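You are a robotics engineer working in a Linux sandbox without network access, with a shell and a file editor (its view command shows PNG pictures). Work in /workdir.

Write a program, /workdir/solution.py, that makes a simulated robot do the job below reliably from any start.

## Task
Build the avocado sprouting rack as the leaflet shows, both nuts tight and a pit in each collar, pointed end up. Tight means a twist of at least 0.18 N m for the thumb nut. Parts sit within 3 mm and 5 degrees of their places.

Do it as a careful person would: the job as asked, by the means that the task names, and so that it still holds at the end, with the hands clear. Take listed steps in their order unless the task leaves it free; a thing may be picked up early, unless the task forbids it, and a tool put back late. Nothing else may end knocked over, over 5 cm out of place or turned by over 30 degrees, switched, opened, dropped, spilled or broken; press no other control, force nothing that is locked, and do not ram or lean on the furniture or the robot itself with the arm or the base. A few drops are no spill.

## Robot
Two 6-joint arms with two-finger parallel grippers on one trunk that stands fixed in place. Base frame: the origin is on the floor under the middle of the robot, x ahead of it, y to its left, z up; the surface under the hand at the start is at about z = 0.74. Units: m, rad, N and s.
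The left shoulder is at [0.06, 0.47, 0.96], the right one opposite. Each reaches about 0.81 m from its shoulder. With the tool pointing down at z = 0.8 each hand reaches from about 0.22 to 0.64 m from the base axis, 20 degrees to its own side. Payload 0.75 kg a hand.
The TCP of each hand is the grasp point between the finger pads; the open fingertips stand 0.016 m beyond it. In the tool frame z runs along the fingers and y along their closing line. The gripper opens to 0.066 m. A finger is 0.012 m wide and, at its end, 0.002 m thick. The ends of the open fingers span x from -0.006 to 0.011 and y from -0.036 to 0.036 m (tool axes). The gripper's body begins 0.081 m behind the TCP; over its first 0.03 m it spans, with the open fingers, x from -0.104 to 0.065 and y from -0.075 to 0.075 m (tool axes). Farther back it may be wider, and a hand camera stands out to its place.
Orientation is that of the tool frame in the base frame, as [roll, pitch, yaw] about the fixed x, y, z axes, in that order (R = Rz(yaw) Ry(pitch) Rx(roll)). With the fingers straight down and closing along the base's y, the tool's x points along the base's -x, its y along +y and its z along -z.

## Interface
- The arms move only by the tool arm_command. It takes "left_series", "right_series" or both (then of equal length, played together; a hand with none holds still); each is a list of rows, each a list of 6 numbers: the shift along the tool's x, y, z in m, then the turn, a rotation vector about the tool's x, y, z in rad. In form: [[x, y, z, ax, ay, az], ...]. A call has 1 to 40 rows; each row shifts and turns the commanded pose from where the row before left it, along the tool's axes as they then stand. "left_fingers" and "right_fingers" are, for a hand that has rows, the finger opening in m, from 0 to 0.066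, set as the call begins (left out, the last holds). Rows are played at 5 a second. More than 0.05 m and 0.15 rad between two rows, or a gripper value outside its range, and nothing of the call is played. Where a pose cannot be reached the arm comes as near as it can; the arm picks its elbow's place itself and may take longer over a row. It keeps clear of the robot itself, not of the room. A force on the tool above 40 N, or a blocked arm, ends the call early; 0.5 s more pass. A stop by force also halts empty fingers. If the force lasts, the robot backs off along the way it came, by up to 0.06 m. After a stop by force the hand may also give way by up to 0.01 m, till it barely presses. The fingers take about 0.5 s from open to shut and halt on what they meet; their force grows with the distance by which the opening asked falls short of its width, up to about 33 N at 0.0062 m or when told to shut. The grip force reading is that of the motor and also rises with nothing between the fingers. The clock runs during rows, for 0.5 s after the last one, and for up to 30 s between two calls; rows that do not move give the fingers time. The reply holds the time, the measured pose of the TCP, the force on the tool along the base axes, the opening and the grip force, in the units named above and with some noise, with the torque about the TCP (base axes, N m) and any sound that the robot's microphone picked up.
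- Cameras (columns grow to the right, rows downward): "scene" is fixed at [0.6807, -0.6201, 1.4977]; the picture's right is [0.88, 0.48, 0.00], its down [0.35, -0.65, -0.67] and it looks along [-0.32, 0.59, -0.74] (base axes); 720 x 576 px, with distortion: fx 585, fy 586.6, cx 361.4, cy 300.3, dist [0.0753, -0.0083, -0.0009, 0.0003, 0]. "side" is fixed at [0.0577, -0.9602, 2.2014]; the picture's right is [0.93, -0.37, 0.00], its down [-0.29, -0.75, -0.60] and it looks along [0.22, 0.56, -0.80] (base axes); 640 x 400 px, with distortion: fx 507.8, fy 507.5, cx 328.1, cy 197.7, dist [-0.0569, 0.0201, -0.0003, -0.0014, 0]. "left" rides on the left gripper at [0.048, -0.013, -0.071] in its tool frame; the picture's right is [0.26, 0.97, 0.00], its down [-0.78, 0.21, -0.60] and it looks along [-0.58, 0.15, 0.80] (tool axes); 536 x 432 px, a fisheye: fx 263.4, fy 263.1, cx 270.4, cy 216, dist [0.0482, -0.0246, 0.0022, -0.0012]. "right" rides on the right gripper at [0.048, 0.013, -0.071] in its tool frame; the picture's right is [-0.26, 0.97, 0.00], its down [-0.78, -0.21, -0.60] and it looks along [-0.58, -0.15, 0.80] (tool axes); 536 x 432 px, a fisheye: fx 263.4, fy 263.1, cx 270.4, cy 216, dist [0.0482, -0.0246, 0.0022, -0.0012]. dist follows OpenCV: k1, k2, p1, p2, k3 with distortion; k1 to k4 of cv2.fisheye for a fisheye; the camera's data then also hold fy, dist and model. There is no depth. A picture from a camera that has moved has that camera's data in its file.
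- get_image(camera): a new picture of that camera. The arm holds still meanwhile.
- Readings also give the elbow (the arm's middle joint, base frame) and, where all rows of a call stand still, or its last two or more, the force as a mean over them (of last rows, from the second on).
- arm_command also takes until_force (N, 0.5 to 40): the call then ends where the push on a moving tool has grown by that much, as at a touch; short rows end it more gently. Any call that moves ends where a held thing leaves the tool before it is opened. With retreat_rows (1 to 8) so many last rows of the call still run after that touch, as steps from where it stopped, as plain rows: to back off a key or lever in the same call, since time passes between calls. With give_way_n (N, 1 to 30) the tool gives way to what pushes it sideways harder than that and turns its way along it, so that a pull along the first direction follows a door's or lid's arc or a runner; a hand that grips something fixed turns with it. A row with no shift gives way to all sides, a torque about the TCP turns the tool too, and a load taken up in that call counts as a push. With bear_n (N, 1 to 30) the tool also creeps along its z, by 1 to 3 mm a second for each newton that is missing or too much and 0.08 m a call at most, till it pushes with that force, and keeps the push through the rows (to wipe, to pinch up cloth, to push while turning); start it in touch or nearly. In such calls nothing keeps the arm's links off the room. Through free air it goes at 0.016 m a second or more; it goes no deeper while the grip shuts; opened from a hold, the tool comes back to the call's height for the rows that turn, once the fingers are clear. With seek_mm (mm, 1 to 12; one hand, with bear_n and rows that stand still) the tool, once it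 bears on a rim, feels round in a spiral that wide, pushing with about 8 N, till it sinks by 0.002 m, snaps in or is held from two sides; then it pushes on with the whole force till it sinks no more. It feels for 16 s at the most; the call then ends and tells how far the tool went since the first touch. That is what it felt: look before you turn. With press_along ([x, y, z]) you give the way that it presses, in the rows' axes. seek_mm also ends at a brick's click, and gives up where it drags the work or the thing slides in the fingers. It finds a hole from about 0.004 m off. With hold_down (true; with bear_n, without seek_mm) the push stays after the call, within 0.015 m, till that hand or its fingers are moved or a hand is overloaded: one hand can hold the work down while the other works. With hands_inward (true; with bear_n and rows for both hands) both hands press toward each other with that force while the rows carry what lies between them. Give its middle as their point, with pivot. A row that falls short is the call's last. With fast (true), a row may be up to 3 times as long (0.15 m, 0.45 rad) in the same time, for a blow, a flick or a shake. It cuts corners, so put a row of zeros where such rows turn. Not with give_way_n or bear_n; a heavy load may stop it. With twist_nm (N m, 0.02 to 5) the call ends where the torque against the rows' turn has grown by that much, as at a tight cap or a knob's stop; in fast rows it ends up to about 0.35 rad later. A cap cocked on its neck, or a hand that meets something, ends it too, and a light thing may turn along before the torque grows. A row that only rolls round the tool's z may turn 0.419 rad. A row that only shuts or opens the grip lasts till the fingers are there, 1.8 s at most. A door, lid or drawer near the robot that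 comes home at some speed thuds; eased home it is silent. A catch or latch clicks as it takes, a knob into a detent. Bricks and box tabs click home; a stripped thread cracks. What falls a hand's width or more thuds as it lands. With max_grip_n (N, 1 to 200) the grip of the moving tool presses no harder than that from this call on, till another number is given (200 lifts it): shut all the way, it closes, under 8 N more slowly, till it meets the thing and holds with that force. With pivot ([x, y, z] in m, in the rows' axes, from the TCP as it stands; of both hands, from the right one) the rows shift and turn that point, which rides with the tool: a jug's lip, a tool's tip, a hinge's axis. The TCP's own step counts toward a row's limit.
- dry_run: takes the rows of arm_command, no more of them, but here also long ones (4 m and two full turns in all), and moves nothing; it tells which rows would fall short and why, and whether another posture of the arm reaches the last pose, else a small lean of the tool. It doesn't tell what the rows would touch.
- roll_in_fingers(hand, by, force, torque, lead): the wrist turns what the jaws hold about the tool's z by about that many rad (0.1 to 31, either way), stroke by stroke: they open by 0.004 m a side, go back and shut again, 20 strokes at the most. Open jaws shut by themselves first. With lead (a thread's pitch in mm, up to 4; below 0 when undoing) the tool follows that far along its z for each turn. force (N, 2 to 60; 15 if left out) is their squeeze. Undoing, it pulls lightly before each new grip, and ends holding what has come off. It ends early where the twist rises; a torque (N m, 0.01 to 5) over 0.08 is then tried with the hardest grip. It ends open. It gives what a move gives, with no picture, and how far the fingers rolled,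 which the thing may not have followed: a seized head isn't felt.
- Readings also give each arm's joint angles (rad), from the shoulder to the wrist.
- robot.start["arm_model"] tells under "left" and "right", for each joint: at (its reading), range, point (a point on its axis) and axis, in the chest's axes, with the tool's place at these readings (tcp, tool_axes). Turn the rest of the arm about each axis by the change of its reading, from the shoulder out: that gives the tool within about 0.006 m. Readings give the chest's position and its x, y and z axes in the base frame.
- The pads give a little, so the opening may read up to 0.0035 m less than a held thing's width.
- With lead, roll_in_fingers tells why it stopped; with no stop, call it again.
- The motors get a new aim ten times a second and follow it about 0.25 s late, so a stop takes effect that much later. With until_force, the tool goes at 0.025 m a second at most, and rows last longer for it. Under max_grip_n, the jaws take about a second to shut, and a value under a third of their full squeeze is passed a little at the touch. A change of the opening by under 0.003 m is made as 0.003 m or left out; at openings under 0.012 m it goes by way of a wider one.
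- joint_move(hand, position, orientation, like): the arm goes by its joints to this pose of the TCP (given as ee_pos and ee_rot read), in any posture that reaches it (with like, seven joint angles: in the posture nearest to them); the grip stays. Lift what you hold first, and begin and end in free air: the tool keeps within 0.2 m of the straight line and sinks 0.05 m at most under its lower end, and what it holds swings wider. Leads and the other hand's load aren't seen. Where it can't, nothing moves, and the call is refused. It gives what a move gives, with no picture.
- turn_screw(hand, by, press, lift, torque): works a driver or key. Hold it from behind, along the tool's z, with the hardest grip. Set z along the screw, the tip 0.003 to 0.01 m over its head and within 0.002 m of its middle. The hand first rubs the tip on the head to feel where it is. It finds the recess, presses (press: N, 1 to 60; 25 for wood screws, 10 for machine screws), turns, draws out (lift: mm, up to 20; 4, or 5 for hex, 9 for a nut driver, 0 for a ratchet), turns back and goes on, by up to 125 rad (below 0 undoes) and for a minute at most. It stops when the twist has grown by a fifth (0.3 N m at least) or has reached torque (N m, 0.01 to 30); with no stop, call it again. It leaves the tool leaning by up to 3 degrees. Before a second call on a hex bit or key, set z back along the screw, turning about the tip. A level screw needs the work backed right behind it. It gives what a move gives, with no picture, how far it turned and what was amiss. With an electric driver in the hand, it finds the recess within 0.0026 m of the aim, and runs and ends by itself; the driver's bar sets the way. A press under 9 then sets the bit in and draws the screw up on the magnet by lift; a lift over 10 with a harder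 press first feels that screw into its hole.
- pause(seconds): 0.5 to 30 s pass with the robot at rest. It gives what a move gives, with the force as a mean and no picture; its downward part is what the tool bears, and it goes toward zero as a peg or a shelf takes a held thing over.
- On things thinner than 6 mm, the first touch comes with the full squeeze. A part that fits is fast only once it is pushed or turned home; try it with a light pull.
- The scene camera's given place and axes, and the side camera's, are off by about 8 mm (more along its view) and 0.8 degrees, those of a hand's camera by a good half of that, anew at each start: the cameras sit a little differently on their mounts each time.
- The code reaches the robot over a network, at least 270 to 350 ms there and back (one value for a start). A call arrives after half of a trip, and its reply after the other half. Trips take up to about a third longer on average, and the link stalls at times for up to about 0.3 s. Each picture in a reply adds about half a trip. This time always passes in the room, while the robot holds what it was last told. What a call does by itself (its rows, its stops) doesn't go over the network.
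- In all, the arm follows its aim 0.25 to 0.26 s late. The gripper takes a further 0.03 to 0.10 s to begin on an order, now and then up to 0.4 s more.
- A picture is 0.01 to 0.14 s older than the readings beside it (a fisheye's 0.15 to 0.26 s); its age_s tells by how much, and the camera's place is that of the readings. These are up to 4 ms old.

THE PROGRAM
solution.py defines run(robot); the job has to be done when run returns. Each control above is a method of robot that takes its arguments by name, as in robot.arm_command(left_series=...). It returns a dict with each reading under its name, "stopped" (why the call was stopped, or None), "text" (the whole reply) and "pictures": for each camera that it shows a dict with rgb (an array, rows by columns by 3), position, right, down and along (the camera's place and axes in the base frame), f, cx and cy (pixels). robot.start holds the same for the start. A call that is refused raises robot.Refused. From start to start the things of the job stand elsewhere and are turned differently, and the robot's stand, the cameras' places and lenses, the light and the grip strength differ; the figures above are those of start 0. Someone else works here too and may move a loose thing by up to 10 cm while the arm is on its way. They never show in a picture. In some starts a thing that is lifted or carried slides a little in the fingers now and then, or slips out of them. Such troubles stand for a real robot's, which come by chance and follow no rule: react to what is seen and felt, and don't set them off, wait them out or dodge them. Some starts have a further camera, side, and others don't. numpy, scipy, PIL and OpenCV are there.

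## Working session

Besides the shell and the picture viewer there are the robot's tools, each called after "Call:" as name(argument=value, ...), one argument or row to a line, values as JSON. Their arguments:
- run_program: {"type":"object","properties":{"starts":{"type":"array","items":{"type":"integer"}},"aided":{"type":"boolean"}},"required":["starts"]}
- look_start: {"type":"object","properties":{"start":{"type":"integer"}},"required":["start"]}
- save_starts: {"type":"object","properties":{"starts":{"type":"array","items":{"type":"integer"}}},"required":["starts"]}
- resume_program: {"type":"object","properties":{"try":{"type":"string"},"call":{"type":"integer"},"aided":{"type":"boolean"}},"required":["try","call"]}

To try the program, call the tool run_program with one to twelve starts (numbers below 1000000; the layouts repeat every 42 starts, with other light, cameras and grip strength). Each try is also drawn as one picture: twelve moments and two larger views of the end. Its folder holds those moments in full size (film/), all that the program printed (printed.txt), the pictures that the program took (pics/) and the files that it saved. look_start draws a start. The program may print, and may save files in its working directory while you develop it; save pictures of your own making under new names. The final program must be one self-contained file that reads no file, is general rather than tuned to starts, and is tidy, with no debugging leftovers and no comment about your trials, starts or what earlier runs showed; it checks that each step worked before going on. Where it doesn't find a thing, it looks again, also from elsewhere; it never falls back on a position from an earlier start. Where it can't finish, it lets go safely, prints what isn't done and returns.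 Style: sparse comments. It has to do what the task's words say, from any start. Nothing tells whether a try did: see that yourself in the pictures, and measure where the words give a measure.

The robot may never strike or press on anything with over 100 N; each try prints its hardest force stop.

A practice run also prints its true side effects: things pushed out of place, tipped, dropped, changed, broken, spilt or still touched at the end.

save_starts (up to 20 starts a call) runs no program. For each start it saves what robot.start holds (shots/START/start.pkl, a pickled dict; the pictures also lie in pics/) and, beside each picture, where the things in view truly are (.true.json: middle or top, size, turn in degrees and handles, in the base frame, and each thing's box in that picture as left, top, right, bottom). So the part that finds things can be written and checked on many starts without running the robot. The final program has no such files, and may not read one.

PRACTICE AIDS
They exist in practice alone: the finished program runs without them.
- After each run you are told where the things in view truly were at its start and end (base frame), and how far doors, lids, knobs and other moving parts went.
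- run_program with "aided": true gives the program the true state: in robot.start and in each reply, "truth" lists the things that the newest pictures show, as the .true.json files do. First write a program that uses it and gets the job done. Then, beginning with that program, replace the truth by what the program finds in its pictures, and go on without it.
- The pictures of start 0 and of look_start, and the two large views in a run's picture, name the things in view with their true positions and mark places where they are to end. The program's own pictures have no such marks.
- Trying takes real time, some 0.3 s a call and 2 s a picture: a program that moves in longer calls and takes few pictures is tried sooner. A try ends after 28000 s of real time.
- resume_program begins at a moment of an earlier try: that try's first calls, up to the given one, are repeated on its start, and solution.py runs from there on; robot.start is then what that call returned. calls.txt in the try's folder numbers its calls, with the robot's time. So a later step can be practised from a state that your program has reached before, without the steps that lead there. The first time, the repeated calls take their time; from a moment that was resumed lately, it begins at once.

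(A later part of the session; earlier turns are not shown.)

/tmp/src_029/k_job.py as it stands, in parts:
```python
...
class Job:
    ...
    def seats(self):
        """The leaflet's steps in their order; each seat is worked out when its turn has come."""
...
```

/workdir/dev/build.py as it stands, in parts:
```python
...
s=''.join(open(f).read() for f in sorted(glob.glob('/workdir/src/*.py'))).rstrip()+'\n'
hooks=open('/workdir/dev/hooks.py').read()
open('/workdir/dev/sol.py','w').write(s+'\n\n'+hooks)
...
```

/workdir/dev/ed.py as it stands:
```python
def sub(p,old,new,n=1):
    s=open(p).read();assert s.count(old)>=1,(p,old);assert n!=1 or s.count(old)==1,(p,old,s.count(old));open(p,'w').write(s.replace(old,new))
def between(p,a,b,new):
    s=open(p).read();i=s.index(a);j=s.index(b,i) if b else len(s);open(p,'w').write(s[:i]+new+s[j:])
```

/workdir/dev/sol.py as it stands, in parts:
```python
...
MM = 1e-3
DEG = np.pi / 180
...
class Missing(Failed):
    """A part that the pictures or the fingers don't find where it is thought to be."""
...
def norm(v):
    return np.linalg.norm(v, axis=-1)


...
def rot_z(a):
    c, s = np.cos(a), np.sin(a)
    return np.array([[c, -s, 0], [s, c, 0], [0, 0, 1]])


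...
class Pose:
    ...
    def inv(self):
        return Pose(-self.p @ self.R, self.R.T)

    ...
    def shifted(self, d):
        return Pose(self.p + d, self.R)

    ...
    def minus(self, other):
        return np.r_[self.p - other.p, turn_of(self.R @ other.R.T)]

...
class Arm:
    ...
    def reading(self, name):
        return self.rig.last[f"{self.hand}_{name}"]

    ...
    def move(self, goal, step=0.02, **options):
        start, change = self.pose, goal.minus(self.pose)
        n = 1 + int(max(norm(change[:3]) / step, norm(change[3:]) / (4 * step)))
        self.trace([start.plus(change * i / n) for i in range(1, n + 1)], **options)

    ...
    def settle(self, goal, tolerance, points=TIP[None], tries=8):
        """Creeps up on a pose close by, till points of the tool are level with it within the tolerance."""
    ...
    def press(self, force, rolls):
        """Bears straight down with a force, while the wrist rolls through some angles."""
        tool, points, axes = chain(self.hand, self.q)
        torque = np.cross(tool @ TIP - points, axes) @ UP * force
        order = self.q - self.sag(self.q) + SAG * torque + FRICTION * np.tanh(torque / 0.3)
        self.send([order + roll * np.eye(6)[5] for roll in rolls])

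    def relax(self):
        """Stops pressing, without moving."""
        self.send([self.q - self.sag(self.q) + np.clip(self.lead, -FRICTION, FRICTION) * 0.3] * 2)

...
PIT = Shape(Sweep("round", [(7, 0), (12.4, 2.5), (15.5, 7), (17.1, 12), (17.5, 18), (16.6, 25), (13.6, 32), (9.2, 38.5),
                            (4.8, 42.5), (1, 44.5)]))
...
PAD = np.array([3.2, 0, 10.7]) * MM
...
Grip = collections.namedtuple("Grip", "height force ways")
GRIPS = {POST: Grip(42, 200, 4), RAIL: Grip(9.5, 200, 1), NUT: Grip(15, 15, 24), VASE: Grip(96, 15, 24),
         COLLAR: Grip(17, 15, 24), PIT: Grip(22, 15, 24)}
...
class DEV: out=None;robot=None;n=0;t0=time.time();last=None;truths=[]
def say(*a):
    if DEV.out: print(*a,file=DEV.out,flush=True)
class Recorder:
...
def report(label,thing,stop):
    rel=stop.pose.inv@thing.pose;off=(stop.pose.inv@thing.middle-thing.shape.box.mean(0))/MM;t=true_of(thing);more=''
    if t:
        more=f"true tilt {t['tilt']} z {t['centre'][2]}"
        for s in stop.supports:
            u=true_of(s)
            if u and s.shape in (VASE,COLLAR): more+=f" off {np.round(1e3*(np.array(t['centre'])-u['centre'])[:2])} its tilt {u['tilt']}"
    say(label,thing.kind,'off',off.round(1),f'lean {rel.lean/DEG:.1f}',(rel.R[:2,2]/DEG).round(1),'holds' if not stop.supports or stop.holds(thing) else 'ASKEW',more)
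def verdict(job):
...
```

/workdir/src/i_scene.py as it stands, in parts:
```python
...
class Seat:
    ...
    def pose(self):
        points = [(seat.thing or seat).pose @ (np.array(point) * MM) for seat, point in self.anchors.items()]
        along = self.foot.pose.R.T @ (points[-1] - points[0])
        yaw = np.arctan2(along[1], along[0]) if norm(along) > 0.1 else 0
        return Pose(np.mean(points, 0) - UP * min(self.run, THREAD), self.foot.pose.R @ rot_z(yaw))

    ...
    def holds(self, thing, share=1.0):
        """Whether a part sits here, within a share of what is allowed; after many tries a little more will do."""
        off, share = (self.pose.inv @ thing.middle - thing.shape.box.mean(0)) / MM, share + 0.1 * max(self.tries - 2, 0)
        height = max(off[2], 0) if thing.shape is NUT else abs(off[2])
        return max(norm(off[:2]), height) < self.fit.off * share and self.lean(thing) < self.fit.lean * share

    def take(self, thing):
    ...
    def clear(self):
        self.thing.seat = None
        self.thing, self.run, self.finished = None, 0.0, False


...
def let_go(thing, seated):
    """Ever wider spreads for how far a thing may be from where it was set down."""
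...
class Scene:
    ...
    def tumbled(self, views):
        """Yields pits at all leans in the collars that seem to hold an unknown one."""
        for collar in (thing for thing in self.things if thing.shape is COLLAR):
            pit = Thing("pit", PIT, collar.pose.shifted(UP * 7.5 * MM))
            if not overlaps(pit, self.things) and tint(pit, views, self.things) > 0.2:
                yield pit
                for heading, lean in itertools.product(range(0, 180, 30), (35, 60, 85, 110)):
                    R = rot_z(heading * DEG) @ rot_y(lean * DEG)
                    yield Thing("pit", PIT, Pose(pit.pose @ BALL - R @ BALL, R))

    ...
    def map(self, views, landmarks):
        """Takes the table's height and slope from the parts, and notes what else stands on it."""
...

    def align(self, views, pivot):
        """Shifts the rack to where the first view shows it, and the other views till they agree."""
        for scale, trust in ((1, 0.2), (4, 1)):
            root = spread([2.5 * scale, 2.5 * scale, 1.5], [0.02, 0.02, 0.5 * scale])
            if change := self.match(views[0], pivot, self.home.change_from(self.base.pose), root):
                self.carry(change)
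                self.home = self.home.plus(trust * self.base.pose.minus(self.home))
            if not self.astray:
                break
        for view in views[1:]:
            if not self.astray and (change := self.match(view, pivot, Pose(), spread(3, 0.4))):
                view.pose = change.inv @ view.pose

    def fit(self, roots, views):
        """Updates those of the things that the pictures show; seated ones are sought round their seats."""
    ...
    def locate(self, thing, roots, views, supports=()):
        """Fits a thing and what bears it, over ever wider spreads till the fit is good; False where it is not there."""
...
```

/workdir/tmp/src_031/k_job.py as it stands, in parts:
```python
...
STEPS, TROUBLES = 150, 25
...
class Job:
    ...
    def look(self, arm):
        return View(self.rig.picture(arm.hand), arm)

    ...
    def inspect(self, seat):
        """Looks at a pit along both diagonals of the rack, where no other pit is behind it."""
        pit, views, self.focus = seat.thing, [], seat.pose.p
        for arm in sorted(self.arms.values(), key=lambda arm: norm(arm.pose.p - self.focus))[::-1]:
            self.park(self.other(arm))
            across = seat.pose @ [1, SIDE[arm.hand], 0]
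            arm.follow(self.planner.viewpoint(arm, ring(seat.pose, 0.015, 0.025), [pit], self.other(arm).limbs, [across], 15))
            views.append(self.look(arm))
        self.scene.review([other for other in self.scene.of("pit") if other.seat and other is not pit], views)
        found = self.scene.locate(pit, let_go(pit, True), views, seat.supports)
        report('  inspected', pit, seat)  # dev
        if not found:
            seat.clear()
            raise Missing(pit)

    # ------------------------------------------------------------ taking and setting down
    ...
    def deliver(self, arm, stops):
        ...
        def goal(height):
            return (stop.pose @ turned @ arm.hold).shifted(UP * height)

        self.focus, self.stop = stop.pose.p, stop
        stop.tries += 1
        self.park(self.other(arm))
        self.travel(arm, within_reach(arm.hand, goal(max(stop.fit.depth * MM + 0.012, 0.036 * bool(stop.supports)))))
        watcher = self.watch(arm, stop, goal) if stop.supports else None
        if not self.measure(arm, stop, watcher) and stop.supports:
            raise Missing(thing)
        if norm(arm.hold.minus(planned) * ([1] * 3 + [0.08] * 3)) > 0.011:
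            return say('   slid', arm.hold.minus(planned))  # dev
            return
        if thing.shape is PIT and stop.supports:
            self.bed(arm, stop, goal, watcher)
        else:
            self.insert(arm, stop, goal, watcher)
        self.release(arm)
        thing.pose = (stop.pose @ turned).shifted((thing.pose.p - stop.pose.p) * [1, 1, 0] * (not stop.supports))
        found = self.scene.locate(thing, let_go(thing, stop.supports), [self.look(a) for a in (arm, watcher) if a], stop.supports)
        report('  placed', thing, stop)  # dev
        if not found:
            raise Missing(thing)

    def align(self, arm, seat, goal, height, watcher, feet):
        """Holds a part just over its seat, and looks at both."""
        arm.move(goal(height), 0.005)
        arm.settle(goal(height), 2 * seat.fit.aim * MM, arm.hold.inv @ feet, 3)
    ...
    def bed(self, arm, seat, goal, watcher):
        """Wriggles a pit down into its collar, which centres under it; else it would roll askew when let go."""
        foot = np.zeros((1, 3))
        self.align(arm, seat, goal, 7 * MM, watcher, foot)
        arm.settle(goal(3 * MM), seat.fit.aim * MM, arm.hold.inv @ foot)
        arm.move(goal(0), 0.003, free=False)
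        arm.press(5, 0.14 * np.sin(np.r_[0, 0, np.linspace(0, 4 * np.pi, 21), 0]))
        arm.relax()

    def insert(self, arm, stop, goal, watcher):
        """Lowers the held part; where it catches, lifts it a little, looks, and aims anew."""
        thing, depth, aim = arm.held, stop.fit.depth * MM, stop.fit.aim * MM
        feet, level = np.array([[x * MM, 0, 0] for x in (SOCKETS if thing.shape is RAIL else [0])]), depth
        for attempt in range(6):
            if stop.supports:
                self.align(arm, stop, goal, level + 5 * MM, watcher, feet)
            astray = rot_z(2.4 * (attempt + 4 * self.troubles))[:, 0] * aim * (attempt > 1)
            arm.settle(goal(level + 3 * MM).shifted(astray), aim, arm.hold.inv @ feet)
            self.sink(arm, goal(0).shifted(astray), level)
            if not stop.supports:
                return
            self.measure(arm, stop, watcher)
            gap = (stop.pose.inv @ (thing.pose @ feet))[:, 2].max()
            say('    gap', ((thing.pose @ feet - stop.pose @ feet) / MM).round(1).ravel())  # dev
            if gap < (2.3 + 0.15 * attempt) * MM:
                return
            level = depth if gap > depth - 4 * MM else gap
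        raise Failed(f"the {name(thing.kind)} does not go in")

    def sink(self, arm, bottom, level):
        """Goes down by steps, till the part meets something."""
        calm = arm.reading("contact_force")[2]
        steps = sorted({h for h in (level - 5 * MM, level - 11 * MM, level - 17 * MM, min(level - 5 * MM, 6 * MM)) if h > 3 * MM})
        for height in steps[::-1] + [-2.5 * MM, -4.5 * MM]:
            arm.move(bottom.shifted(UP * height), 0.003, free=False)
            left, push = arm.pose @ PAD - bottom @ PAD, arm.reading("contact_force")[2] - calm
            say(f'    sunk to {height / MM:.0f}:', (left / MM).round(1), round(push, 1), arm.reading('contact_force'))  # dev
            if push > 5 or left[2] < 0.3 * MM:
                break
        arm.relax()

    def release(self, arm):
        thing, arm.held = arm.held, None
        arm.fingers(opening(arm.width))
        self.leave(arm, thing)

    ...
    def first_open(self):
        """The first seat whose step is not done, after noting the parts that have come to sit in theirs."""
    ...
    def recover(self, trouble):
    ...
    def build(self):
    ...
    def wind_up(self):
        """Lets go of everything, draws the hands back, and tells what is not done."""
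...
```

```bash
cd /workdir; python3 - <<'EOF'
import sys;sys.path.insert(0,'/workdir/dev')
from ed import *
p='/workdir/src/i_scene.py'
sub(p,'(35, 60, 85, 110)','(35, 60, 85)')
p='/workdir/src/k_job.py'
sub(p,'''        if not found:
            seat.clear()
            raise Missing(pit)
''','''        if not (found and seat.holds(pit)):
            seat.clear()
            raise Missing(pit)
''')
between(p,'''        if norm(arm.hold.minus(planned)''','''    def align(self''','''        if norm(arm.hold.minus(planned) * ([1] * 3 + [0.08] * 3)) > 0.011:
            say('   slid', arm.hold.minus(planned))  # dev
            return
        if thing.shape is PIT and stop.supports:
            self.bed(arm, stop, goal, watcher)
            self.release(arm)
            stop.take(thing)
            return
        self.insert(arm, stop, goal, watcher)
        self.release(arm)
        thing.pose = (stop.pose @ turned).shifted((thing.pose.p - stop.pose.p) * [1, 1, 0] * (not stop.supports))
        found = self.scene.locate(thing, let_go(thing, stop.supports), [self.look(a) for a in (arm, watcher) if a], stop.supports)
        report('  placed', thing, stop)  # dev
        if not found:
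            raise Missing(thing)

''')
between(p,'''        """Wriggles a pit down''','''    def insert(''','''        """Lowers a pit into its collar, and wriggles it down while it rides high; else it would roll askew when let go."""
        foot = np.zeros((1, 3))
        self.align(arm, seat, goal, 7 * MM, watcher, foot)
        arm.settle(goal(3 * MM), seat.fit.aim * MM, arm.hold.inv @ foot)
        arm.move(goal(0), 0.003, free=False)
        for force in (3, 4, 6, 8):
            if (arm.held.pose.p - seat.pose.p)[2] > 0.9 * MM:
                arm.press(force, 0.14 * np.sin(np.r_[0, 0, np.linspace(0, 4 * np.pi, 21), 0]))

''')
EOF
cat > dev/t_pit.py <<'EOF'
class Lab(Job):
    rng=np.random.default_rng(sum(map(ord,os.getcwd())));F=(0,15,0,1);drop=0
    def fetch(s,seat):
        if seat.kind=='pit':
            c=s.rng.choice;Lab.F=(c([0,1]),c([15,200]),c([0,1]),c([.07,.14]));GRIPS[PIT]=Grip(22.,int(Lab.F[1]),24);say('FACTORS',*Lab.F)
        Job.fetch(s,seat)
    def bed(s,arm,seat,goal,watcher):
        foot=np.zeros((1,3));thing=arm.held;report('  hover',thing,seat)
        s.align(arm,seat,goal,7*MM,watcher,foot);report('  near',thing,seat)
        if Lab.drop:
            Lab.drop=0;say('DROP');arm.settle(goal(6*MM).shifted(rot_z(s.rng.uniform(0,7))[:,0]*s.rng.uniform(3.5,6)*MM),MM,arm.hold.inv@foot);return
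        arm.settle(goal(3*MM),seat.fit.aim*MM,arm.hold.inv@foot);b=goal(0)
        tell=lambda w:say('    '+w,((arm.pose@PAD-b@PAD)/MM).round(1),(arm.pose.minus(b)[3:]/DEG).round(1),arm.reading('contact_force'),arm.width)
        arm.move(b,.003,free=False);tell('down')
        for i,force in enumerate((3,4,6,8)):
            if (arm.held.pose.p-seat.pose.p)[2]>.9*MM or Lab.F[0] and not i:
                arm.press(force,Lab.F[3]*np.sin(np.r_[0,0,np.linspace(0,4*np.pi,21),0]));tell('pressed')
                if Lab.F[2] and (arm.held.pose.p-seat.pose.p)[2]<.9*MM: arm.relax();tell('eased')
        tell('relaxed')
        s.look(watcher or arm);report('  before',thing,seat)
    def leave(s,arm,thing):
        if thing.shape is PIT: say('    opened',((arm.pose@PAD-thing.pose@arm.hold@PAD)/MM).round(1),arm.reading('contact_force'))
        Job.leave(s,arm,thing)
def run(robot):
    DEV.out=open('out.txt','w');DEV.t0=time.time();DEV.robot=Recorder(robot);job=Lab(DEV.robot)
    try:
        job.build();verdict(job)
        if not job.first_open():
            say('EXTRA');job.troubles=TROUBLES-10
            for i,seat in enumerate([job.seats[-4+k] for k in Lab.rng.permutation(4)]*3):
                if job.rig.last['t']>3300 or job.first_open(): break
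                seat.clear();seat.tries=0;Lab.drop=i%2==0
                try: job.fetch(seat)
                except Failed as f: say('TROUBLE',f);job.recover(f)
                job.build()
    except Exception: say(traceback.format_exc());print(traceback.format_exc()[-100:])
    try: job.wind_up();verdict(job)
    except Exception: say(traceback.format_exc());print(traceback.format_exc()[-100:])
    say('END',job.rig.last['t'],round(time.time()-DEV.t0),round(time.process_time()))
EOF
python3 dev/build.py dev/t_pit.py; cd dev; time OMP_NUM_THREADS=1 timeout 575 python3 fake.py 0 4 8 13 21 26
```

```text
0  ok 38s calls 404 rows 4346 minslack -1 poR:0/4.1 poL:0/0.1 poR:0/0.0 raR:25/7.1 nuR:40/3.7 nuR:0/0.0 vaR:30/1.8 vaR:20/0.7 vaR:10/0.2 vaR:0/0.0 yeL:0/0.0 blL:10/0.3 whL:25/1.1 reL:35/3.2 piL:10/2.5 piL:25/4.0 piL:0/1.7 piL:40/6.0 left tilt 0 arc 260 | right tilt 0 arc 260
4  ok 36s calls 445 rows 4805 minslack 0 poR:10/4.4 poL:10/0.2 poR:0/0.0 raR:35/8.7 nuR:10/5.3 nuL:10/0.6 nuR:0/0.0 vaR:40/4.7 vaR:30/1.6 vaR:20/0.7 vaR:10/0.2 yeL:10/0.4 blL:25/1.2 whL:35/2.7 reL:0/5.3 reR:20/1.1 piL:25/4.0 piL:35/5.7 piL:10/2.8 piL:20/6.6 piR:0/1.8 left tilt 0 arc 260 | right tilt 0 arc 260
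8  ok 32s calls 518 rows 5393 minslack -1 poR:40/4.9 poR:0/0.0 raR:30/7.6 nuR:30/1.8 nuR:0/0.0 vaR:25/1.1 vaR:20/0.7 vaR:10/0.2 vaR:10/0.2 yeL:30/2.4 blL:10/4.8 blR:10/0.4 whL:40/10.2 whR:0/0.1 reL:10/4.9 reR:10/0.3 piL:10/6.8 piR:10/2.6 piL:20/6.7 piR:0/1.9 piL:30/5.1 piL:25/7.8 piR:0/1.8 left tilt 20 arc 100 | right tilt 0 arc 260
13  ok 38s calls 407 rows 4398 minslack 0 poR:0/4.1 poL:0/0.0 poR:0/0.0 raR:20/6.6 nuR:35/3.5 nuR:0/0.1 vaR:30/1.7 vaR:20/0.7 vaR:10/0.2 vaR:0/0.0 yeL:0/0.0 blL:10/0.3 whL:20/0.8 reL:35/2.8 piL:10/2.5 piL:20/3.7 piL:0/1.7 piL:35/5.5 left tilt 0 arc 260 | right tilt 0 arc 260
21  ok 37s calls 421 rows 4542 minslack -1 poR:30/3.8 poR:0/0.0 raR:20/5.7 nuR:25/1.6 nuR:0/0.0 vaR:20/0.8 vaR:10/0.2 vaR:0/0.0 vaR:0/0.0 yeL:10/0.2 blL:25/1.2 whL:40/3.2 reL:20/6.1 reR:25/1.3 piL:25/4.1 piL:40/6.2 piL:10/2.5 piL:20/6.6 piR:0/1.9 left tilt 0 arc 260 | right tilt 0 arc 260
26  ok 46s calls 420 rows 4476 minslack 0 poR:0/4.2 poL:10/0.2 poR:0/0.0 raL:20/5.9 nuR:0/4.8 nuL:0/0.2 nuR:0/0.0 vaR:35/2.9 vaR:25/1.1 vaR:10/0.2 vaR:0/0.0 yeL:0/0.0 blL:10/0.3 whL:20/0.7 reL:30/1.8 piL:0/2.4 piL:20/3.5 piL:0/1.7 piL:30/4.6 left tilt 0 arc 260 | right tilt 0 arc 260
real	2m2.907s
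user	3m45.773s
sys	0m0.438s
```

Call:
run_program(
  starts=[2,4,5,6,8,9,10,12,13,14,16,18],
  aided=true,
)

```text
start 2: the program ran to its end; ended at 3689 s after 1589 calls; force stops 0; side effects: none; picture: runs/032_start2/film.png
truly, at the start (base frame, m): slate rack base middle [0.478, 0.067, 0.751], turned -88.0 degrees; walnut rail middle [0.613, 0.096, 0.746], turned -91.0 degrees; rack post middle [0.46, -0.201, 0.797], turned -91.0 degrees; rack post middle [0.458, -0.281, 0.797], turned -91.0 degrees; glass vase middle [0.54, -0.2, 0.799], turned -1.0 degrees; yellow pit collar middle [0.546, 0.337, 0.754], turned 0.0 degrees; avocado pit middle [0.393, 0.423, 0.766], turned 0.0 degrees; glass vase middle [0.538, -0.285, 0.799], turned -1.0 degrees; blue pit collar middle [0.382, 0.338, 0.754], turned 0.0 degrees; avocado pit middle [0.468, 0.423, 0.766], turned 0.0 degrees; glass vase middle [0.618, -0.195, 0.799], turned 178.0 degrees; white pit collar middle [0.628, 0.337, 0.754], turned 0.0 degrees; avocado pit middle [0.543, 0.422, 0.766], turned 0.0 degrees; glass vase middle [0.623, -0.287, 0.799], turned -1.0 degrees; red pit collar middle [0.464, 0.338, 0.754], turned 0.0 degrees; avocado pit middle [0.618, 0.422, 0.766], turned 0.0 degrees
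truly, at the end (base frame, m): slate rack base middle [0.478, 0.066, 0.751], turned -88.0 degrees; walnut rail middle [0.479, 0.066, 0.828], turned -88.0 degrees; rack post middle [0.473, 0.218, 0.795], turned 90.0 degrees; rack post middle [0.484, -0.086, 0.795], turned -90.0 degrees; glass vase middle [0.474, 0.165, 0.811], turned 50.0 degrees; yellow pit collar middle [0.474, 0.166, 0.868], turned -38.0 degrees; avocado pit middle [0.474, 0.166, 0.889], turned -6.0 degrees; glass vase middle [0.48, 0.032, 0.811], turned 61.0 degrees; blue pit collar middle [0.477, 0.1, 0.868], turned 45.0 degrees; avocado pit middle [0.477, 0.1, 0.889], turned -97.0 degrees; glass vase middle [0.477, 0.099, 0.811], turned -119.0 degrees; white pit collar middle [0.479, 0.031, 0.868], turned -45.0 degrees; avocado pit middle [0.479, 0.031, 0.889], turned -116.0 degrees; glass vase middle [0.483, -0.033, 0.811], turned 24.0 degrees; red pit collar middle [0.484, -0.033, 0.868], turned 64.0 degrees; avocado pit middle [0.483, -0.033, 0.889], turned 105.0 degrees
Trouble: the nut is not where it should be.
Trouble: the pit is not where it should be.
Trouble: the pit is not where it should be.
The rack is built.

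start 4: the program ran to its end; ended at 3554 s after 1545 calls; force stops 0; side effects: none; picture: runs/032_start4/film.png
truly, at the start (base frame, m): slate rack base middle [0.482, -0.028, 0.751], turned -95.0 degrees; walnut rail middle [0.603, -0.033, 0.746], turned -87.0 degrees; rack post middle [0.419, -0.294, 0.797], turned -94.0 degrees; rack post middle [0.414, -0.373, 0.797], turned -94.0 degrees; glass vase middle [0.499, -0.296, 0.799], turned -4.0 degrees; yellow pit collar middle [0.555, 0.257, 0.754], turned 170.0 degrees; avocado pit middle [0.4, 0.329, 0.766], turned -2.0 degrees; glass vase middle [0.493, -0.381, 0.799], turned -4.0 degrees; blue pit collar middle [0.387, 0.245, 0.754], turned -2.0 degrees; avocado pit middle [0.475, 0.326, 0.766], turned -2.0 degrees; glass vase middle [0.578, -0.282, 0.799], turned 61.0 degrees; white pit collar middle [0.632, 0.235, 0.754], turned -2.0 degrees; avocado pit middle [0.55, 0.324, 0.766], turned -2.0 degrees; glass vase middle [0.578, -0.387, 0.799], turned -4.0 degrees; red pit collar middle [0.469, 0.242, 0.754], turned -2.0 degrees; avocado pit middle [0.625, 0.321, 0.766], turned -2.0 degrees
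truly, at the end (base frame, m): slate rack base middle [0.482, -0.028, 0.751], turned -95.0 degrees; walnut rail middle [0.483, -0.028, 0.828], turned -95.0 degrees; rack post middle [0.495, 0.123, 0.795], turned 83.0 degrees; rack post middle [0.47, -0.18, 0.795], turned -97.0 degrees; glass vase middle [0.486, 0.005, 0.811], turned 52.0 degrees; yellow pit collar middle [0.492, 0.07, 0.868], turned 151.0 degrees; avocado pit middle [0.492, 0.07, 0.889], turned -35.0 degrees; glass vase middle [0.48, -0.062, 0.811], turned 64.0 degrees; blue pit collar middle [0.486, 0.005, 0.868], turned 16.0 degrees; avocado pit middle [0.486, 0.005, 0.889], turned -131.0 degrees; glass vase middle [0.491, 0.07, 0.811], turned 77.0 degrees; white pit collar middle [0.481, -0.061, 0.868], turned 3.0 degrees; avocado pit middle [0.481, -0.061, 0.889], turned 88.0 degrees; glass vase middle [0.475, -0.128, 0.811], turned 27.0 degrees; red pit collar middle [0.475, -0.129, 0.868], turned -46.0 degrees; avocado pit middle [0.475, -0.129, 0.889], turned -25.0 degrees
Trouble: the nut is not where it should be.
Trouble: out of the left arm's reach.
The rack is built.

start 5: the program ran to its end; ended at 3376 s after 1349 calls; force stops 0; side effects: none; picture: runs/032_start5/film.png
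truly, at the start (base frame, m): slate rack base middle [0.402, 0.019, 0.751], turned -88.0 degrees; walnut rail middle [0.522, 0.017, 0.746], turned -91.0 degrees; rack post middle [0.381, -0.24, 0.797], turned -87.0 degrees; rack post middle [0.384, -0.32, 0.797], turned -87.0 degrees; glass vase middle [0.46, -0.233, 0.799], turned 3.0 degrees; yellow pit collar middle [0.482, 0.277, 0.754], turned 3.0 degrees; avocado pit middle [0.325, 0.354, 0.766], turned 3.0 degrees; glass vase middle [0.464, -0.318, 0.799], turned 3.0 degrees; blue pit collar middle [0.319, 0.268, 0.754], turned 3.0 degrees; avocado pit middle [0.4, 0.357, 0.766], turned 3.0 degrees; glass vase middle [0.545, -0.229, 0.799], turned 3.0 degrees; white pit collar middle [0.564, 0.281, 0.754], turned 3.0 degrees; avocado pit middle [0.475, 0.361, 0.766], turned 3.0 degrees; glass vase middle [0.549, -0.314, 0.799], turned 3.0 degrees; red pit collar middle [0.4, 0.272, 0.754], turned 3.0 degrees; avocado pit middle [0.549, 0.365, 0.766], turned 3.0 degrees
truly, at the end (base frame, m): slate rack base middle [0.402, 0.019, 0.751], turned -88.0 degrees; walnut rail middle [0.402, 0.02, 0.828], turned -88.0 degrees; rack post middle [0.398, 0.171, 0.795], turned 89.0 degrees; rack post middle [0.407, -0.133, 0.795], turned -91.0 degrees; glass vase middle [0.4, 0.119, 0.811], turned 54.0 degrees; yellow pit collar middle [0.4, 0.12, 0.868], turned -44.0 degrees; avocado pit middle [0.403, -0.012, 0.889], turned -115.0 degrees; glass vase middle [0.403, -0.013, 0.811], turned 17.0 degrees; blue pit collar middle [0.401, 0.054, 0.868], turned 14.0 degrees; avocado pit middle [0.4, 0.054, 0.889], turned 49.0 degrees; glass vase middle [0.401, 0.053, 0.811], turned 29.0 degrees; white pit collar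 middle [0.404, -0.012, 0.868], turned -39.0 degrees; avocado pit middle [0.4, 0.12, 0.889], turned 40.0 degrees; glass vase middle [0.405, -0.079, 0.811], turned 35.0 degrees; red pit collar middle [0.404, -0.079, 0.868], turned 42.0 degrees; avocado pit middle [0.403, -0.079, 0.889], turned -63.0 degrees
Trouble: the blue collar is not where it should be.
Trouble: the pit is not where it should be.
Trouble: the pit is not where it should be.
The rack is built.

start 6: the program ran to its end; ended at 6735 s after 2205 calls; force stops 0; side effects: sprout vase3 is still touched; picture: runs/032_start6/film.png
truly, at the start (base frame, m): slate rack base middle [0.4, 0.014, 0.751], turned -100.0 degrees; walnut rail middle [0.533, 0.036, 0.746], turned -95.0 degrees; rack post middle [0.373, -0.236, 0.797], turned -90.0 degrees; rack post middle [0.373, -0.316, 0.797], turned -90.0 degrees; glass vase middle [0.453, -0.233, 0.799], turned 0.0 degrees; yellow pit collar middle [0.489, 0.275, 0.754], turned -84.0 degrees; avocado pit middle [0.343, 0.376, 0.766], turned 2.0 degrees; glass vase middle [0.453, -0.318, 0.799], turned 0.0 degrees; blue pit collar middle [0.335, 0.291, 0.754], turned 2.0 degrees; avocado pit middle [0.418, 0.378, 0.766], turned 2.0 degrees; glass vase middle [0.521, -0.232, 0.799], turned -154.0 degrees; white pit collar middle [0.579, 0.283, 0.754], turned -15.0 degrees; avocado pit middle [0.493, 0.38, 0.766], turned 2.0 degrees; glass vase middle [0.538, -0.318, 0.799], turned 0.0 degrees; red pit collar middle [0.417, 0.293, 0.754], turned 2.0 degrees; avocado pit middle [0.568, 0.382, 0.766], turned 2.0 degrees
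truly, at the end (base frame, m): slate rack base middle [0.399, 0.012, 0.751], turned -100.0 degrees; walnut rail middle [0.399, 0.013, 0.828], turned -100.0 degrees; rack post middle [0.426, 0.162, 0.795], turned 77.0 degrees; rack post middle [0.372, -0.137, 0.795], turned -13.0 degrees; glass vase middle [0.417, 0.11, 0.811], turned 80.0 degrees; yellow pit collar middle [0.489, 0.275, 0.754], turned -84.0 degrees; avocado pit middle [0.343, 0.376, 0.766], turned 2.0 degrees; glass vase middle [0.393, -0.019, 0.811], turned 30.0 degrees; blue pit collar middle [0.335, 0.291, 0.754], turned 2.0 degrees; avocado pit middle [0.418, 0.378, 0.766], turned 2.0 degrees; glass vase middle [0.404, 0.045, 0.811], turned -153.0 degrees; white pit collar middle [0.579, 0.283, 0.754], turned -15.0 degrees; avocado pit middle [0.493, 0.38, 0.766], turned 2.0 degrees; glass vase middle [0.114, -0.328, 0.888], turned 172.0 degrees; red pit collar middle [0.417, 0.293, 0.754], turned 2.0 degrees; avocado pit middle [0.568, 0.382, 0.766], turned 2.0 degrees
Trouble: the right arm stopped in row 4 (right hand): the held thing left the tool; the commanded pose is now the measured one.
Trouble: the vase is not where it should be.
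Trouble: a vase is missing.
Trouble: a vase is missing.
Trouble: a vase is missing.
Trouble: a vase is missing.
Trouble: a vase is missing.
Trouble: a vase is missing.
Trouble: a vase is missing.
Trouble: a vase is missing.
Trouble: a vase is missing.
Trouble: a vase is missing.
Trouble: a vase is missing.
Trouble: a vase is missing.
Trouble: a vase is missing.
Trouble: a vase is missing.
Trouble: a vase is missing.
Trouble: a vase is missing.
Trouble: a vase is missing.
Trouble: a vase is missing.
Trouble: a vase is missing.
Trouble: a vase is missing.
Trouble: a vase is missing.
Trouble: a vase is missing.
Trouble: a vase is missing.
Not done: a vase is not in its place; a yellow collar is not in its place; a blue collar is not in its place; a white collar is not in its place; a red collar is not in its place; a pit is not in its place; a pit is not in its place; a pit is not in its place; a pit is not in its place.

start 8: the program ran to its end; ended at 3395 s after 1513 calls; force stops 0; side effects: none; picture: runs/032_start8/film.png
truly, at the start (base frame, m): slate rack base middle [0.504, -0.128, 0.751], turned -87.0 degrees; walnut rail middle [0.655, -0.138, 0.746], turned -94.0 degrees; rack post middle [0.48, -0.394, 0.797], turned -92.0 degrees; rack post middle [0.478, -0.474, 0.797], turned -92.0 degrees; glass vase middle [0.56, -0.394, 0.799], turned -2.0 degrees; yellow pit collar middle [0.603, 0.141, 0.754], turned 7.0 degrees; avocado pit middle [0.44, 0.208, 0.766], turned 7.0 degrees; glass vase middle [0.558, -0.479, 0.799], turned -2.0 degrees; blue pit collar middle [0.44, 0.122, 0.754], turned 7.0 degrees; avocado pit middle [0.515, 0.217, 0.766], turned 7.0 degrees; glass vase middle [0.645, -0.396, 0.799], turned -2.0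 degrees; white pit collar middle [0.684, 0.151, 0.754], turned 7.0 degrees; avocado pit middle [0.589, 0.225, 0.766], turned 7.0 degrees; glass vase middle [0.642, -0.481, 0.799], turned -2.0 degrees; red pit collar middle [0.521, 0.132, 0.754], turned 7.0 degrees; avocado pit middle [0.664, 0.234, 0.766], turned 7.0 degrees
truly, at the end (base frame, m): slate rack base middle [0.504, -0.128, 0.751], turned -87.0 degrees; walnut rail middle [0.504, -0.129, 0.828], turned -87.0 degrees; rack post middle [0.496, 0.023, 0.795], turned 0.0 degrees; rack post middle [0.511, -0.28, 0.795], turned -90.0 degrees; glass vase middle [0.5, -0.03, 0.811], turned 16.0 degrees; yellow pit collar middle [0.501, -0.029, 0.868], turned 6.0 degrees; avocado pit middle [0.504, -0.095, 0.889], turned -174.0 degrees; glass vase middle [0.506, -0.162, 0.811], turned 51.0 degrees; blue pit collar middle [0.504, -0.095, 0.868], turned -53.0 degrees; avocado pit middle [0.506, -0.162, 0.889], turned -64.0 degrees; glass vase middle [0.503, -0.095, 0.811], turned 43.0 degrees; white pit collar middle [0.506, -0.162, 0.868], turned -65.0 degrees; avocado pit middle [0.5, -0.029, 0.889], turned 84.0 degrees; glass vase middle [0.51, -0.228, 0.811], turned 41.0 degrees; red pit collar middle [0.51, -0.229, 0.868], turned -36.0 degrees; avocado pit middle [0.51, -0.229, 0.889], turned -92.0 degrees
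Trouble: the post does not go in.
Trouble: the pit is not where it should be.
The rack is built.

start 9: the program ran to its end; ended at 3331 s after 1453 calls; force stops 0; side effects: none; picture: runs/032_start9/film.png
truly, at the start (base frame, m): slate rack base middle [0.45, -0.033, 0.751], turned -86.0 degrees; walnut rail middle [0.57, -0.02, 0.746], turned -90.0 degrees; rack post middle [0.395, -0.287, 0.797], turned -90.0 degrees; rack post middle [0.395, -0.367, 0.797], turned -90.0 degrees; glass vase middle [0.475, -0.284, 0.799], turned 0.0 degrees; yellow pit collar middle [0.478, 0.239, 0.754], turned 3.0 degrees; avocado pit middle [0.32, 0.316, 0.766], turned 3.0 degrees; glass vase middle [0.475, -0.369, 0.799], turned 0.0 degrees; blue pit collar middle [0.315, 0.23, 0.754], turned 3.0 degrees; avocado pit middle [0.395, 0.32, 0.766], turned 3.0 degrees; glass vase middle [0.56, -0.284, 0.799], turned 0.0 degrees; white pit collar middle [0.56, 0.244, 0.754], turned 3.0 degrees; avocado pit middle [0.47, 0.324, 0.766], turned 3.0 degrees; glass vase middle [0.56, -0.369, 0.799], turned 0.0 degrees; red pit collar middle [0.396, 0.235, 0.754], turned 3.0 degrees; avocado pit middle [0.545, 0.328, 0.766], turned 3.0 degrees
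truly, at the end (base frame, m): slate rack base middle [0.451, -0.033, 0.751], turned -86.0 degrees; walnut rail middle [0.451, -0.033, 0.828], turned -86.0 degrees; rack post middle [0.44, 0.118, 0.795], turned 2.0 degrees; rack post middle [0.461, -0.185, 0.795], turned -89.0 degrees; glass vase middle [0.443, 0.066, 0.811], turned -8.0 degrees; yellow pit collar middle [0.442, 0.066, 0.868], turned -4.0 degrees; avocado pit middle [0.442, 0.066, 0.889], turned 126.0 degrees; glass vase middle [0.452, -0.067, 0.811], turned 34.0 degrees; blue pit collar middle [0.449, 0.0, 0.868], turned 56.0 degrees; avocado pit middle [0.453, -0.068, 0.889], turned 54.0 degrees; glass vase middle [0.448, 0.0, 0.811], turned 23.0 degrees; white pit collar middle [0.452, -0.068, 0.868], turned -73.0 degrees; avocado pit middle [0.448, -0.001, 0.889], turned -26.0 degrees; glass vase middle [0.457, -0.133, 0.811], turned 55.0 degrees; red pit collar middle [0.458, -0.134, 0.868], turned -44.0 degrees; avocado pit middle [0.458, -0.134, 0.889], turned -63.0 degrees
Trouble: the pit is not where it should be.
Trouble: the pit is not where it should be.
The rack is built.

start 10: the program ran to its end; ended at 3343 s after 1385 calls; force stops 0; side effects: none; picture: runs/032_start10/film.png
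truly, at the start (base frame, m): slate rack base middle [0.415, -0.021, 0.751], turned -102.0 degrees; walnut rail middle [0.548, -0.035, 0.746], turned -93.0 degrees; rack post middle [0.395, -0.287, 0.797], turned -94.0 degrees; rack post middle [0.39, -0.366, 0.797], turned -94.0 degrees; glass vase middle [0.475, -0.289, 0.799], turned -4.0 degrees; yellow pit collar middle [0.474, 0.243, 0.754], turned 5.0 degrees; avocado pit middle [0.314, 0.315, 0.766], turned 5.0 degrees; glass vase middle [0.47, -0.374, 0.799], turned -4.0 degrees; blue pit collar middle [0.311, 0.23, 0.754], turned 5.0 degrees; avocado pit middle [0.389, 0.321, 0.766], turned 5.0 degrees; glass vase middle [0.537, -0.29, 0.799], turned 85.0 degrees; white pit collar middle [0.556, 0.249, 0.754], turned 5.0 degrees; avocado pit middle [0.464, 0.327, 0.766], turned 5.0 degrees; glass vase middle [0.555, -0.379, 0.799], turned -4.0 degrees; red pit collar middle [0.393, 0.236, 0.754], turned 5.0 degrees; avocado pit middle [0.539, 0.333, 0.766], turned 5.0 degrees
truly, at the end (base frame, m): slate rack base middle [0.415, -0.021, 0.751], turned -102.0 degrees; walnut rail middle [0.416, -0.02, 0.828], turned -102.0 degrees; rack post middle [0.447, 0.128, 0.795], turned 75.0 degrees; rack post middle [0.383, -0.169, 0.795], turned -15.0 degrees; glass vase middle [0.437, 0.077, 0.811], turned 72.0 degrees; yellow pit collar middle [0.437, 0.078, 0.868], turned -51.0 degrees; avocado pit middle [0.408, -0.054, 0.889], turned -121.0 degrees; glass vase middle [0.409, -0.053, 0.811], turned 23.0 degrees; blue pit collar middle [0.423, 0.011, 0.868], turned 41.0 degrees; avocado pit middle [0.423, 0.011, 0.889], turned 128.0 degrees; glass vase middle [0.423, 0.011, 0.811], turned 116.0 degrees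; white pit collar middle [0.408, -0.054, 0.868], turned -84.0 degrees; avocado pit middle [0.437, 0.078, 0.889], turned 46.0 degrees; glass vase middle [0.395, -0.118, 0.811], turned 23.0 degrees; red pit collar middle [0.394, -0.118, 0.868], turned -85.0 degrees; avocado pit middle [0.394, -0.118, 0.889], turned -85.0 degrees
Trouble: the pit is not where it should be.
Trouble: the pit is not where it should be.
The rack is built.

start 12: the program ran to its end; ended at 3421 s after 1473 calls; force stops 0; side effects: none; picture: runs/032_start12/film.png
truly, at the start (base frame, m): slate rack base middle [0.458, -0.134, 0.751], turned -97.0 degrees; walnut rail middle [0.596, -0.133, 0.746], turned -92.0 degrees; rack post middle [0.417, -0.396, 0.797], turned -92.0 degrees; rack post middle [0.414, -0.476, 0.797], turned -92.0 degrees; glass vase middle [0.497, -0.397, 0.799], turned -2.0 degrees; yellow pit collar middle [0.541, 0.128, 0.754], turned -178.0 degrees; avocado pit middle [0.373, 0.213, 0.766], turned 4.0 degrees; glass vase middle [0.494, -0.482, 0.799], turned -2.0 degrees; blue pit collar middle [0.368, 0.128, 0.754], turned 4.0 degrees; avocado pit middle [0.448, 0.218, 0.766], turned 4.0 degrees; glass vase middle [0.564, -0.372, 0.799], turned -71.0 degrees; white pit collar middle [0.613, 0.144, 0.754], turned 4.0 degrees; avocado pit middle [0.523, 0.223, 0.766], turned 4.0 degrees; glass vase middle [0.579, -0.485, 0.799], turned -2.0 degrees; red pit collar middle [0.45, 0.133, 0.754], turned 4.0 degrees; avocado pit middle [0.597, 0.228, 0.766], turned 4.0 degrees
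truly, at the end (base frame, m): slate rack base middle [0.458, -0.133, 0.751], turned -97.0 degrees; walnut rail middle [0.459, -0.133, 0.828], turned -97.0 degrees; rack post middle [0.476, 0.018, 0.795], turned 81.0 degrees; rack post middle [0.441, -0.284, 0.795], turned -99.0 degrees; glass vase middle [0.462, -0.101, 0.811], turned 26.0 degrees; yellow pit collar middle [0.471, -0.036, 0.868], turned 175.0 degrees; avocado pit middle [0.454, -0.167, 0.889], turned -77.0 degrees; glass vase middle [0.455, -0.166, 0.811], turned 63.0 degrees; blue pit collar middle [0.462, -0.102, 0.868], turned 18.0 degrees; avocado pit middle [0.462, -0.102, 0.889], turned -91.0 degrees; glass vase middle [0.47, -0.036, 0.811], turned -31.0 degrees; white pit collar middle [0.454, -0.167, 0.868], turned -12.0 degrees; avocado pit middle [0.471, -0.036, 0.889], turned 21.0 degrees; glass vase middle [0.447, -0.233, 0.811], turned 40.0 degrees; red pit collar middle [0.447, -0.232, 0.868], turned 17.0 degrees; avocado pit middle [0.447, -0.232, 0.889], turned -116.0 degrees
Trouble: the left arm stopped in row 6 (left hand): the held thing left the tool; the commanded pose is now the measured one.
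Trouble: the pit is not where it should be.
Trouble: the right arm stopped in row 7 (right hand): the held thing left the tool; the commanded pose is now the measured one.
The rack is built.

start 13: the program ran to its end; ended at 3351 s after 1380 calls; force stops 0; side effects: none; picture: runs/032_start13/film.png
truly, at the start (base frame, m): slate rack base middle [0.397, -0.017, 0.751], turned -89.0 degrees; walnut rail middle [0.548, -0.021, 0.746], turned -93.0 degrees; rack post middle [0.386, -0.301, 0.797], turned -88.0 degrees; rack post middle [0.389, -0.381, 0.797], turned -88.0 degrees; glass vase middle [0.466, -0.296, 0.799], turned 2.0 degrees; yellow pit collar middle [0.481, 0.238, 0.754], turned 3.0 degrees; avocado pit middle [0.324, 0.316, 0.766], turned 3.0 degrees; glass vase middle [0.469, -0.381, 0.799], turned 2.0 degrees; blue pit collar middle [0.317, 0.231, 0.754], turned 3.0 degrees; avocado pit middle [0.398, 0.32, 0.766], turned 3.0 degrees; glass vase middle [0.551, -0.293, 0.799], turned 2.0 degrees; white pit collar middle [0.563, 0.242, 0.754], turned 3.0 degrees; avocado pit middle [0.473, 0.323, 0.766], turned 3.0 degrees; glass vase middle [0.554, -0.378, 0.799], turned 2.0 degrees; red pit collar middle [0.399, 0.235, 0.754], turned 3.0 degrees; avocado pit middle [0.548, 0.326, 0.766], turned 3.0 degrees
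truly, at the end (base frame, m): slate rack base middle [0.397, -0.02, 0.751], turned -89.0 degrees; walnut rail middle [0.396, -0.019, 0.828], turned -89.0 degrees; rack post middle [0.393, 0.132, 0.795], turned -1.0 degrees; rack post middle [0.4, -0.172, 0.795], turned -90.0 degrees; glass vase middle [0.394, 0.079, 0.811], turned 5.0 degrees; yellow pit collar middle [0.393, 0.08, 0.868], turned -7.0 degrees; avocado pit middle [0.396, -0.054, 0.889], turned 159.0 degrees; glass vase middle [0.397, -0.054, 0.811], turned 27.0 degrees; blue pit collar middle [0.395, 0.012, 0.868], turned 51.0 degrees; avocado pit middle [0.395, 0.012, 0.889], turned 87.0 degrees; glass vase middle [0.396, 0.012, 0.811], turned 46.0 degrees; white pit collar middle [0.397, -0.054, 0.868], turned -32.0 degrees; avocado pit middle [0.393, 0.08, 0.889], turned 98.0 degrees; glass vase middle [0.398, -0.119, 0.811], turned 36.0 degrees; red pit collar middle [0.398, -0.12, 0.868], turned 59.0 degrees; avocado pit middle [0.398, -0.12, 0.889], turned -104.0 degrees
Trouble: the pit is not where it should be.
Trouble: the pit is not where it should be.
The rack is built.

start 14: the program ran to its end; ended at 6117 s after 1858 calls; force stops 0; side effects: press pin rest was pushed out of place; picture: runs/032_start14/film.png
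truly, at the start (base frame, m): slate rack base middle [0.503, -0.03, 0.751], turned -88.0 degrees; walnut rail middle [0.604, -0.046, 0.746], turned -87.0 degrees; rack post middle [0.447, -0.302, 0.797], turned -86.0 degrees; rack post middle [0.452, -0.382, 0.797], turned -86.0 degrees; glass vase middle [0.526, -0.295, 0.799], turned 4.0 degrees; yellow pit collar middle [0.527, 0.22, 0.754], turned -1.0 degrees; avocado pit middle [0.375, 0.309, 0.766], turned -1.0 degrees; glass vase middle [0.532, -0.38, 0.799], turned 4.0 degrees; blue pit collar middle [0.363, 0.225, 0.754], turned -1.0 degrees; avocado pit middle [0.45, 0.307, 0.766], turned -1.0 degrees; glass vase middle [0.611, -0.289, 0.799], turned 4.0 degrees; white pit collar middle [0.609, 0.218, 0.754], turned -1.0 degrees; avocado pit middle [0.525, 0.305, 0.766], turned -1.0 degrees; glass vase middle [0.617, -0.374, 0.799], turned 4.0 degrees; red pit collar middle [0.445, 0.222, 0.754], turned -1.0 degrees; avocado pit middle [0.6, 0.303, 0.766], turned -1.0 degrees
truly, at the end (base frame, m): slate rack base middle [0.503, -0.03, 0.751], turned -88.0 degrees; walnut rail middle [0.306, -0.176, 0.759], turned -90.0 degrees; rack post middle [0.298, -0.026, 0.8], turned 93.0 degrees; rack post middle [0.509, -0.182, 0.795], turned -88.0 degrees; glass vase middle [0.526, -0.295, 0.799], turned 4.0 degrees; yellow pit collar middle [0.527, 0.22, 0.754], turned -1.0 degrees; avocado pit middle [0.375, 0.309, 0.766], turned -1.0 degrees; glass vase middle [0.532, -0.38, 0.799], turned 4.0 degrees; blue pit collar middle [0.363, 0.225, 0.754], turned -1.0 degrees; avocado pit middle [0.45, 0.307, 0.766], turned -1.0 degrees; glass vase middle [0.611, -0.289, 0.799], turned 4.0 degrees; white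 pit collar middle [0.609, 0.218, 0.754], turned -1.0 degrees; avocado pit middle [0.525, 0.305, 0.766], turned -1.0 degrees; glass vase middle [0.617, -0.374, 0.799], turned 4.0 degrees; red pit collar middle [0.445, 0.222, 0.754], turned -1.0 degrees; avocado pit middle [0.6, 0.303, 0.766], turned -1.0 degrees
Trouble: the nut is not where it should be.
Trouble: the nut is not where it should be.
Trouble: the nut is not where it should be.
Trouble: the post is not where it should be.
Trouble: the left arm stopped in row 7 (left hand): the held thing left the tool; the commanded pose is now the measured one.
Trouble: the post is not where it should be.
Trouble: the post is not where it should be.
Trouble: a post is missing.
Trouble: the post is not where it should be.
Trouble: the post is not where it should be.
Trouble: the post is not where it should be.
Trouble: the post is not where it should be.
Trouble: the post is not where it should be.
Trouble: the post is not where it should be.
Trouble: the post is not where it should be.
Trouble: the post is not where it should be.
Trouble: the post is not where it should be.
Trouble: the post is not where it should be.
Trouble: the post is not where it should be.
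Trouble: the post is not where it should be.
Trouble: the post is not where it should be.
Trouble: the post is not where it should be.
Trouble: the post is not where it should be.
Trouble: a post is missing.
Trouble: the post is not where it should be.
Not done: a post is not in its place; a rail is not in its place; a nut is not in its place; a nut is not in its place; a vase is not in its place; a vase is not in its place; a vase is not in its place; a vase is not in its place; a yellow collar is not in its place; a blue collar is not in its place; a white collar is not in its place; a red collar is not in its place; a pit is not in its place; a pit is not in its place; a pit is not in its place; a pit is not in its place.

start 16: the program ran to its end; ended at 3370 s after 1444 calls; force stops 0; side effects: none; picture: runs/032_start16/film.png
truly, at the start (base frame, m): slate rack base middle [0.487, -0.072, 0.751], turned -86.0 degrees; walnut rail middle [0.607, -0.076, 0.746], turned -96.0 degrees; rack post middle [0.423, -0.328, 0.797], turned -90.0 degrees; rack post middle [0.424, -0.408, 0.797], turned -90.0 degrees; glass vase middle [0.503, -0.325, 0.799], turned 0.0 degrees; yellow pit collar middle [0.544, 0.194, 0.754], turned 1.0 degrees; avocado pit middle [0.388, 0.276, 0.766], turned 1.0 degrees; glass vase middle [0.504, -0.41, 0.799], turned 0.0 degrees; blue pit collar middle [0.38, 0.191, 0.754], turned 1.0 degrees; avocado pit middle [0.463, 0.278, 0.766], turned 1.0 degrees; glass vase middle [0.588, -0.324, 0.799], turned 0.0 degrees; white pit collar middle [0.626, 0.196, 0.754], turned 1.0 degrees; avocado pit middle [0.538, 0.279, 0.766], turned 1.0 degrees; glass vase middle [0.589, -0.409, 0.799], turned 0.0 degrees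; red pit collar middle [0.462, 0.193, 0.754], turned 1.0 degrees; avocado pit middle [0.613, 0.281, 0.766], turned 1.0 degrees
truly, at the end (base frame, m): slate rack base middle [0.487, -0.072, 0.751], turned -86.0 degrees; walnut rail middle [0.487, -0.072, 0.828], turned -86.0 degrees; rack post middle [0.475, 0.079, 0.795], turned 2.0 degrees; rack post middle [0.498, -0.224, 0.795], turned -88.0 degrees; glass vase middle [0.48, 0.027, 0.811], turned 67.0 degrees; yellow pit collar middle [0.481, 0.027, 0.868], turned -11.0 degrees; avocado pit middle [0.481, 0.027, 0.889], turned 87.0 degrees; glass vase middle [0.489, -0.106, 0.811], turned 38.0 degrees; blue pit collar middle [0.486, -0.038, 0.868], turned 64.0 degrees; avocado pit middle [0.486, -0.038, 0.889], turned 164.0 degrees; glass vase middle [0.485, -0.039, 0.811], turned 31.0 degrees; white pit collar middle [0.489, -0.106, 0.868], turned -160.0 degrees; avocado pit middle [0.489, -0.106, 0.889], turned 144.0 degrees; glass vase middle [0.495, -0.17, 0.811], turned 49.0 degrees; red pit collar middle [0.495, -0.169, 0.868], turned -135.0 degrees; avocado pit middle [0.495, -0.169, 0.889], turned -99.0 degrees
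Trouble: out of the right arm's reach.
Trouble: the red collar does not go in.
Trouble: the pit is not where it should be.
Trouble: the pit is not where it should be.
Trouble: the pit is not where it should be.
The rack is built.

start 18: the program ran to its end; ended at 4225 s after 1584 calls; force stops 0; side effects: none; picture: runs/032_start18/film.png
truly, at the start (base frame, m): slate rack base middle [0.386, 0.029, 0.751], turned -90.0 degrees; walnut rail middle [0.551, 0.022, 0.746], turned -90.0 degrees; rack post middle [0.393, -0.238, 0.797], turned -86.0 degrees; rack post middle [0.399, -0.318, 0.797], turned -86.0 degrees; glass vase middle [0.472, -0.229, 0.799], turned 4.0 degrees; yellow pit collar middle [0.501, 0.278, 0.754], turned 0.0 degrees; avocado pit middle [0.347, 0.361, 0.766], turned 0.0 degrees; glass vase middle [0.479, -0.314, 0.799], turned 4.0 degrees; blue pit collar middle [0.337, 0.276, 0.754], turned 0.0 degrees; avocado pit middle [0.422, 0.362, 0.766], turned 0.0 degrees; glass vase middle [0.557, -0.223, 0.799], turned 4.0 degrees; white pit collar middle [0.583, 0.278, 0.754], turned 0.0 degrees; avocado pit middle [0.497, 0.363, 0.766], turned 0.0 degrees; glass vase middle [0.563, -0.308, 0.799], turned 4.0 degrees; red pit collar middle [0.419, 0.277, 0.754], turned 0.0 degrees; avocado pit middle [0.572, 0.363, 0.766], turned 0.0 degrees
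truly, at the end (base frame, m): slate rack base middle [0.383, 0.021, 0.751], turned -91.0 degrees; walnut rail middle [0.384, 0.021, 0.828], turned -91.0 degrees; rack post middle [0.387, 0.173, 0.796], turned 87.0 degrees; rack post middle [0.38, -0.13, 0.796], turned -2.0 degrees; glass vase middle [0.385, 0.12, 0.811], turned 65.0 degrees; yellow pit collar middle [0.385, 0.12, 0.868], turned -31.0 degrees; avocado pit middle [0.286, -0.135, 0.757], turned 104.0 degrees; glass vase middle [0.383, -0.011, 0.811], turned 38.0 degrees; blue pit collar middle [0.384, 0.054, 0.868], turned -17.0 degrees; avocado pit middle [0.384, -0.01, 0.889], turned -82.0 degrees; glass vase middle [0.384, 0.055, 0.811], turned 46.0 degrees; white pit collar middle [0.384, -0.011, 0.868], turned -43.0 degrees; avocado pit middle [0.384, 0.121, 0.889], turned -45.0 degrees; glass vase middle [0.382, -0.077, 0.811], turned 30.0 degrees; red pit collar middle [0.383, -0.078, 0.868], turned 137.0 degrees; avocado pit middle [0.383, -0.078, 0.889], turned 14.0 degrees
Trouble: the nut is not where it should be.
Trouble: out of the left arm's reach.
Trouble: the pit is not where it should be.
Trouble: the pit is not where it should be.
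Trouble: the pit is not where it should be.
Trouble: the pit is not where it should be.
Trouble: the right arm stopped in row 3 (right hand): the held thing left the tool; the commanded pose is now the measured one.
Trouble: the pit is not where it should be.
Trouble: the right arm stopped in row 1 (right hand): the held thing left the tool; the commanded pose is now the measured one.
Trouble: the pit is not where it should be.
Trouble: the pit is not where it should be.
Trouble: the pit is not where it should be.
Not done: a pit is not in its place.
```

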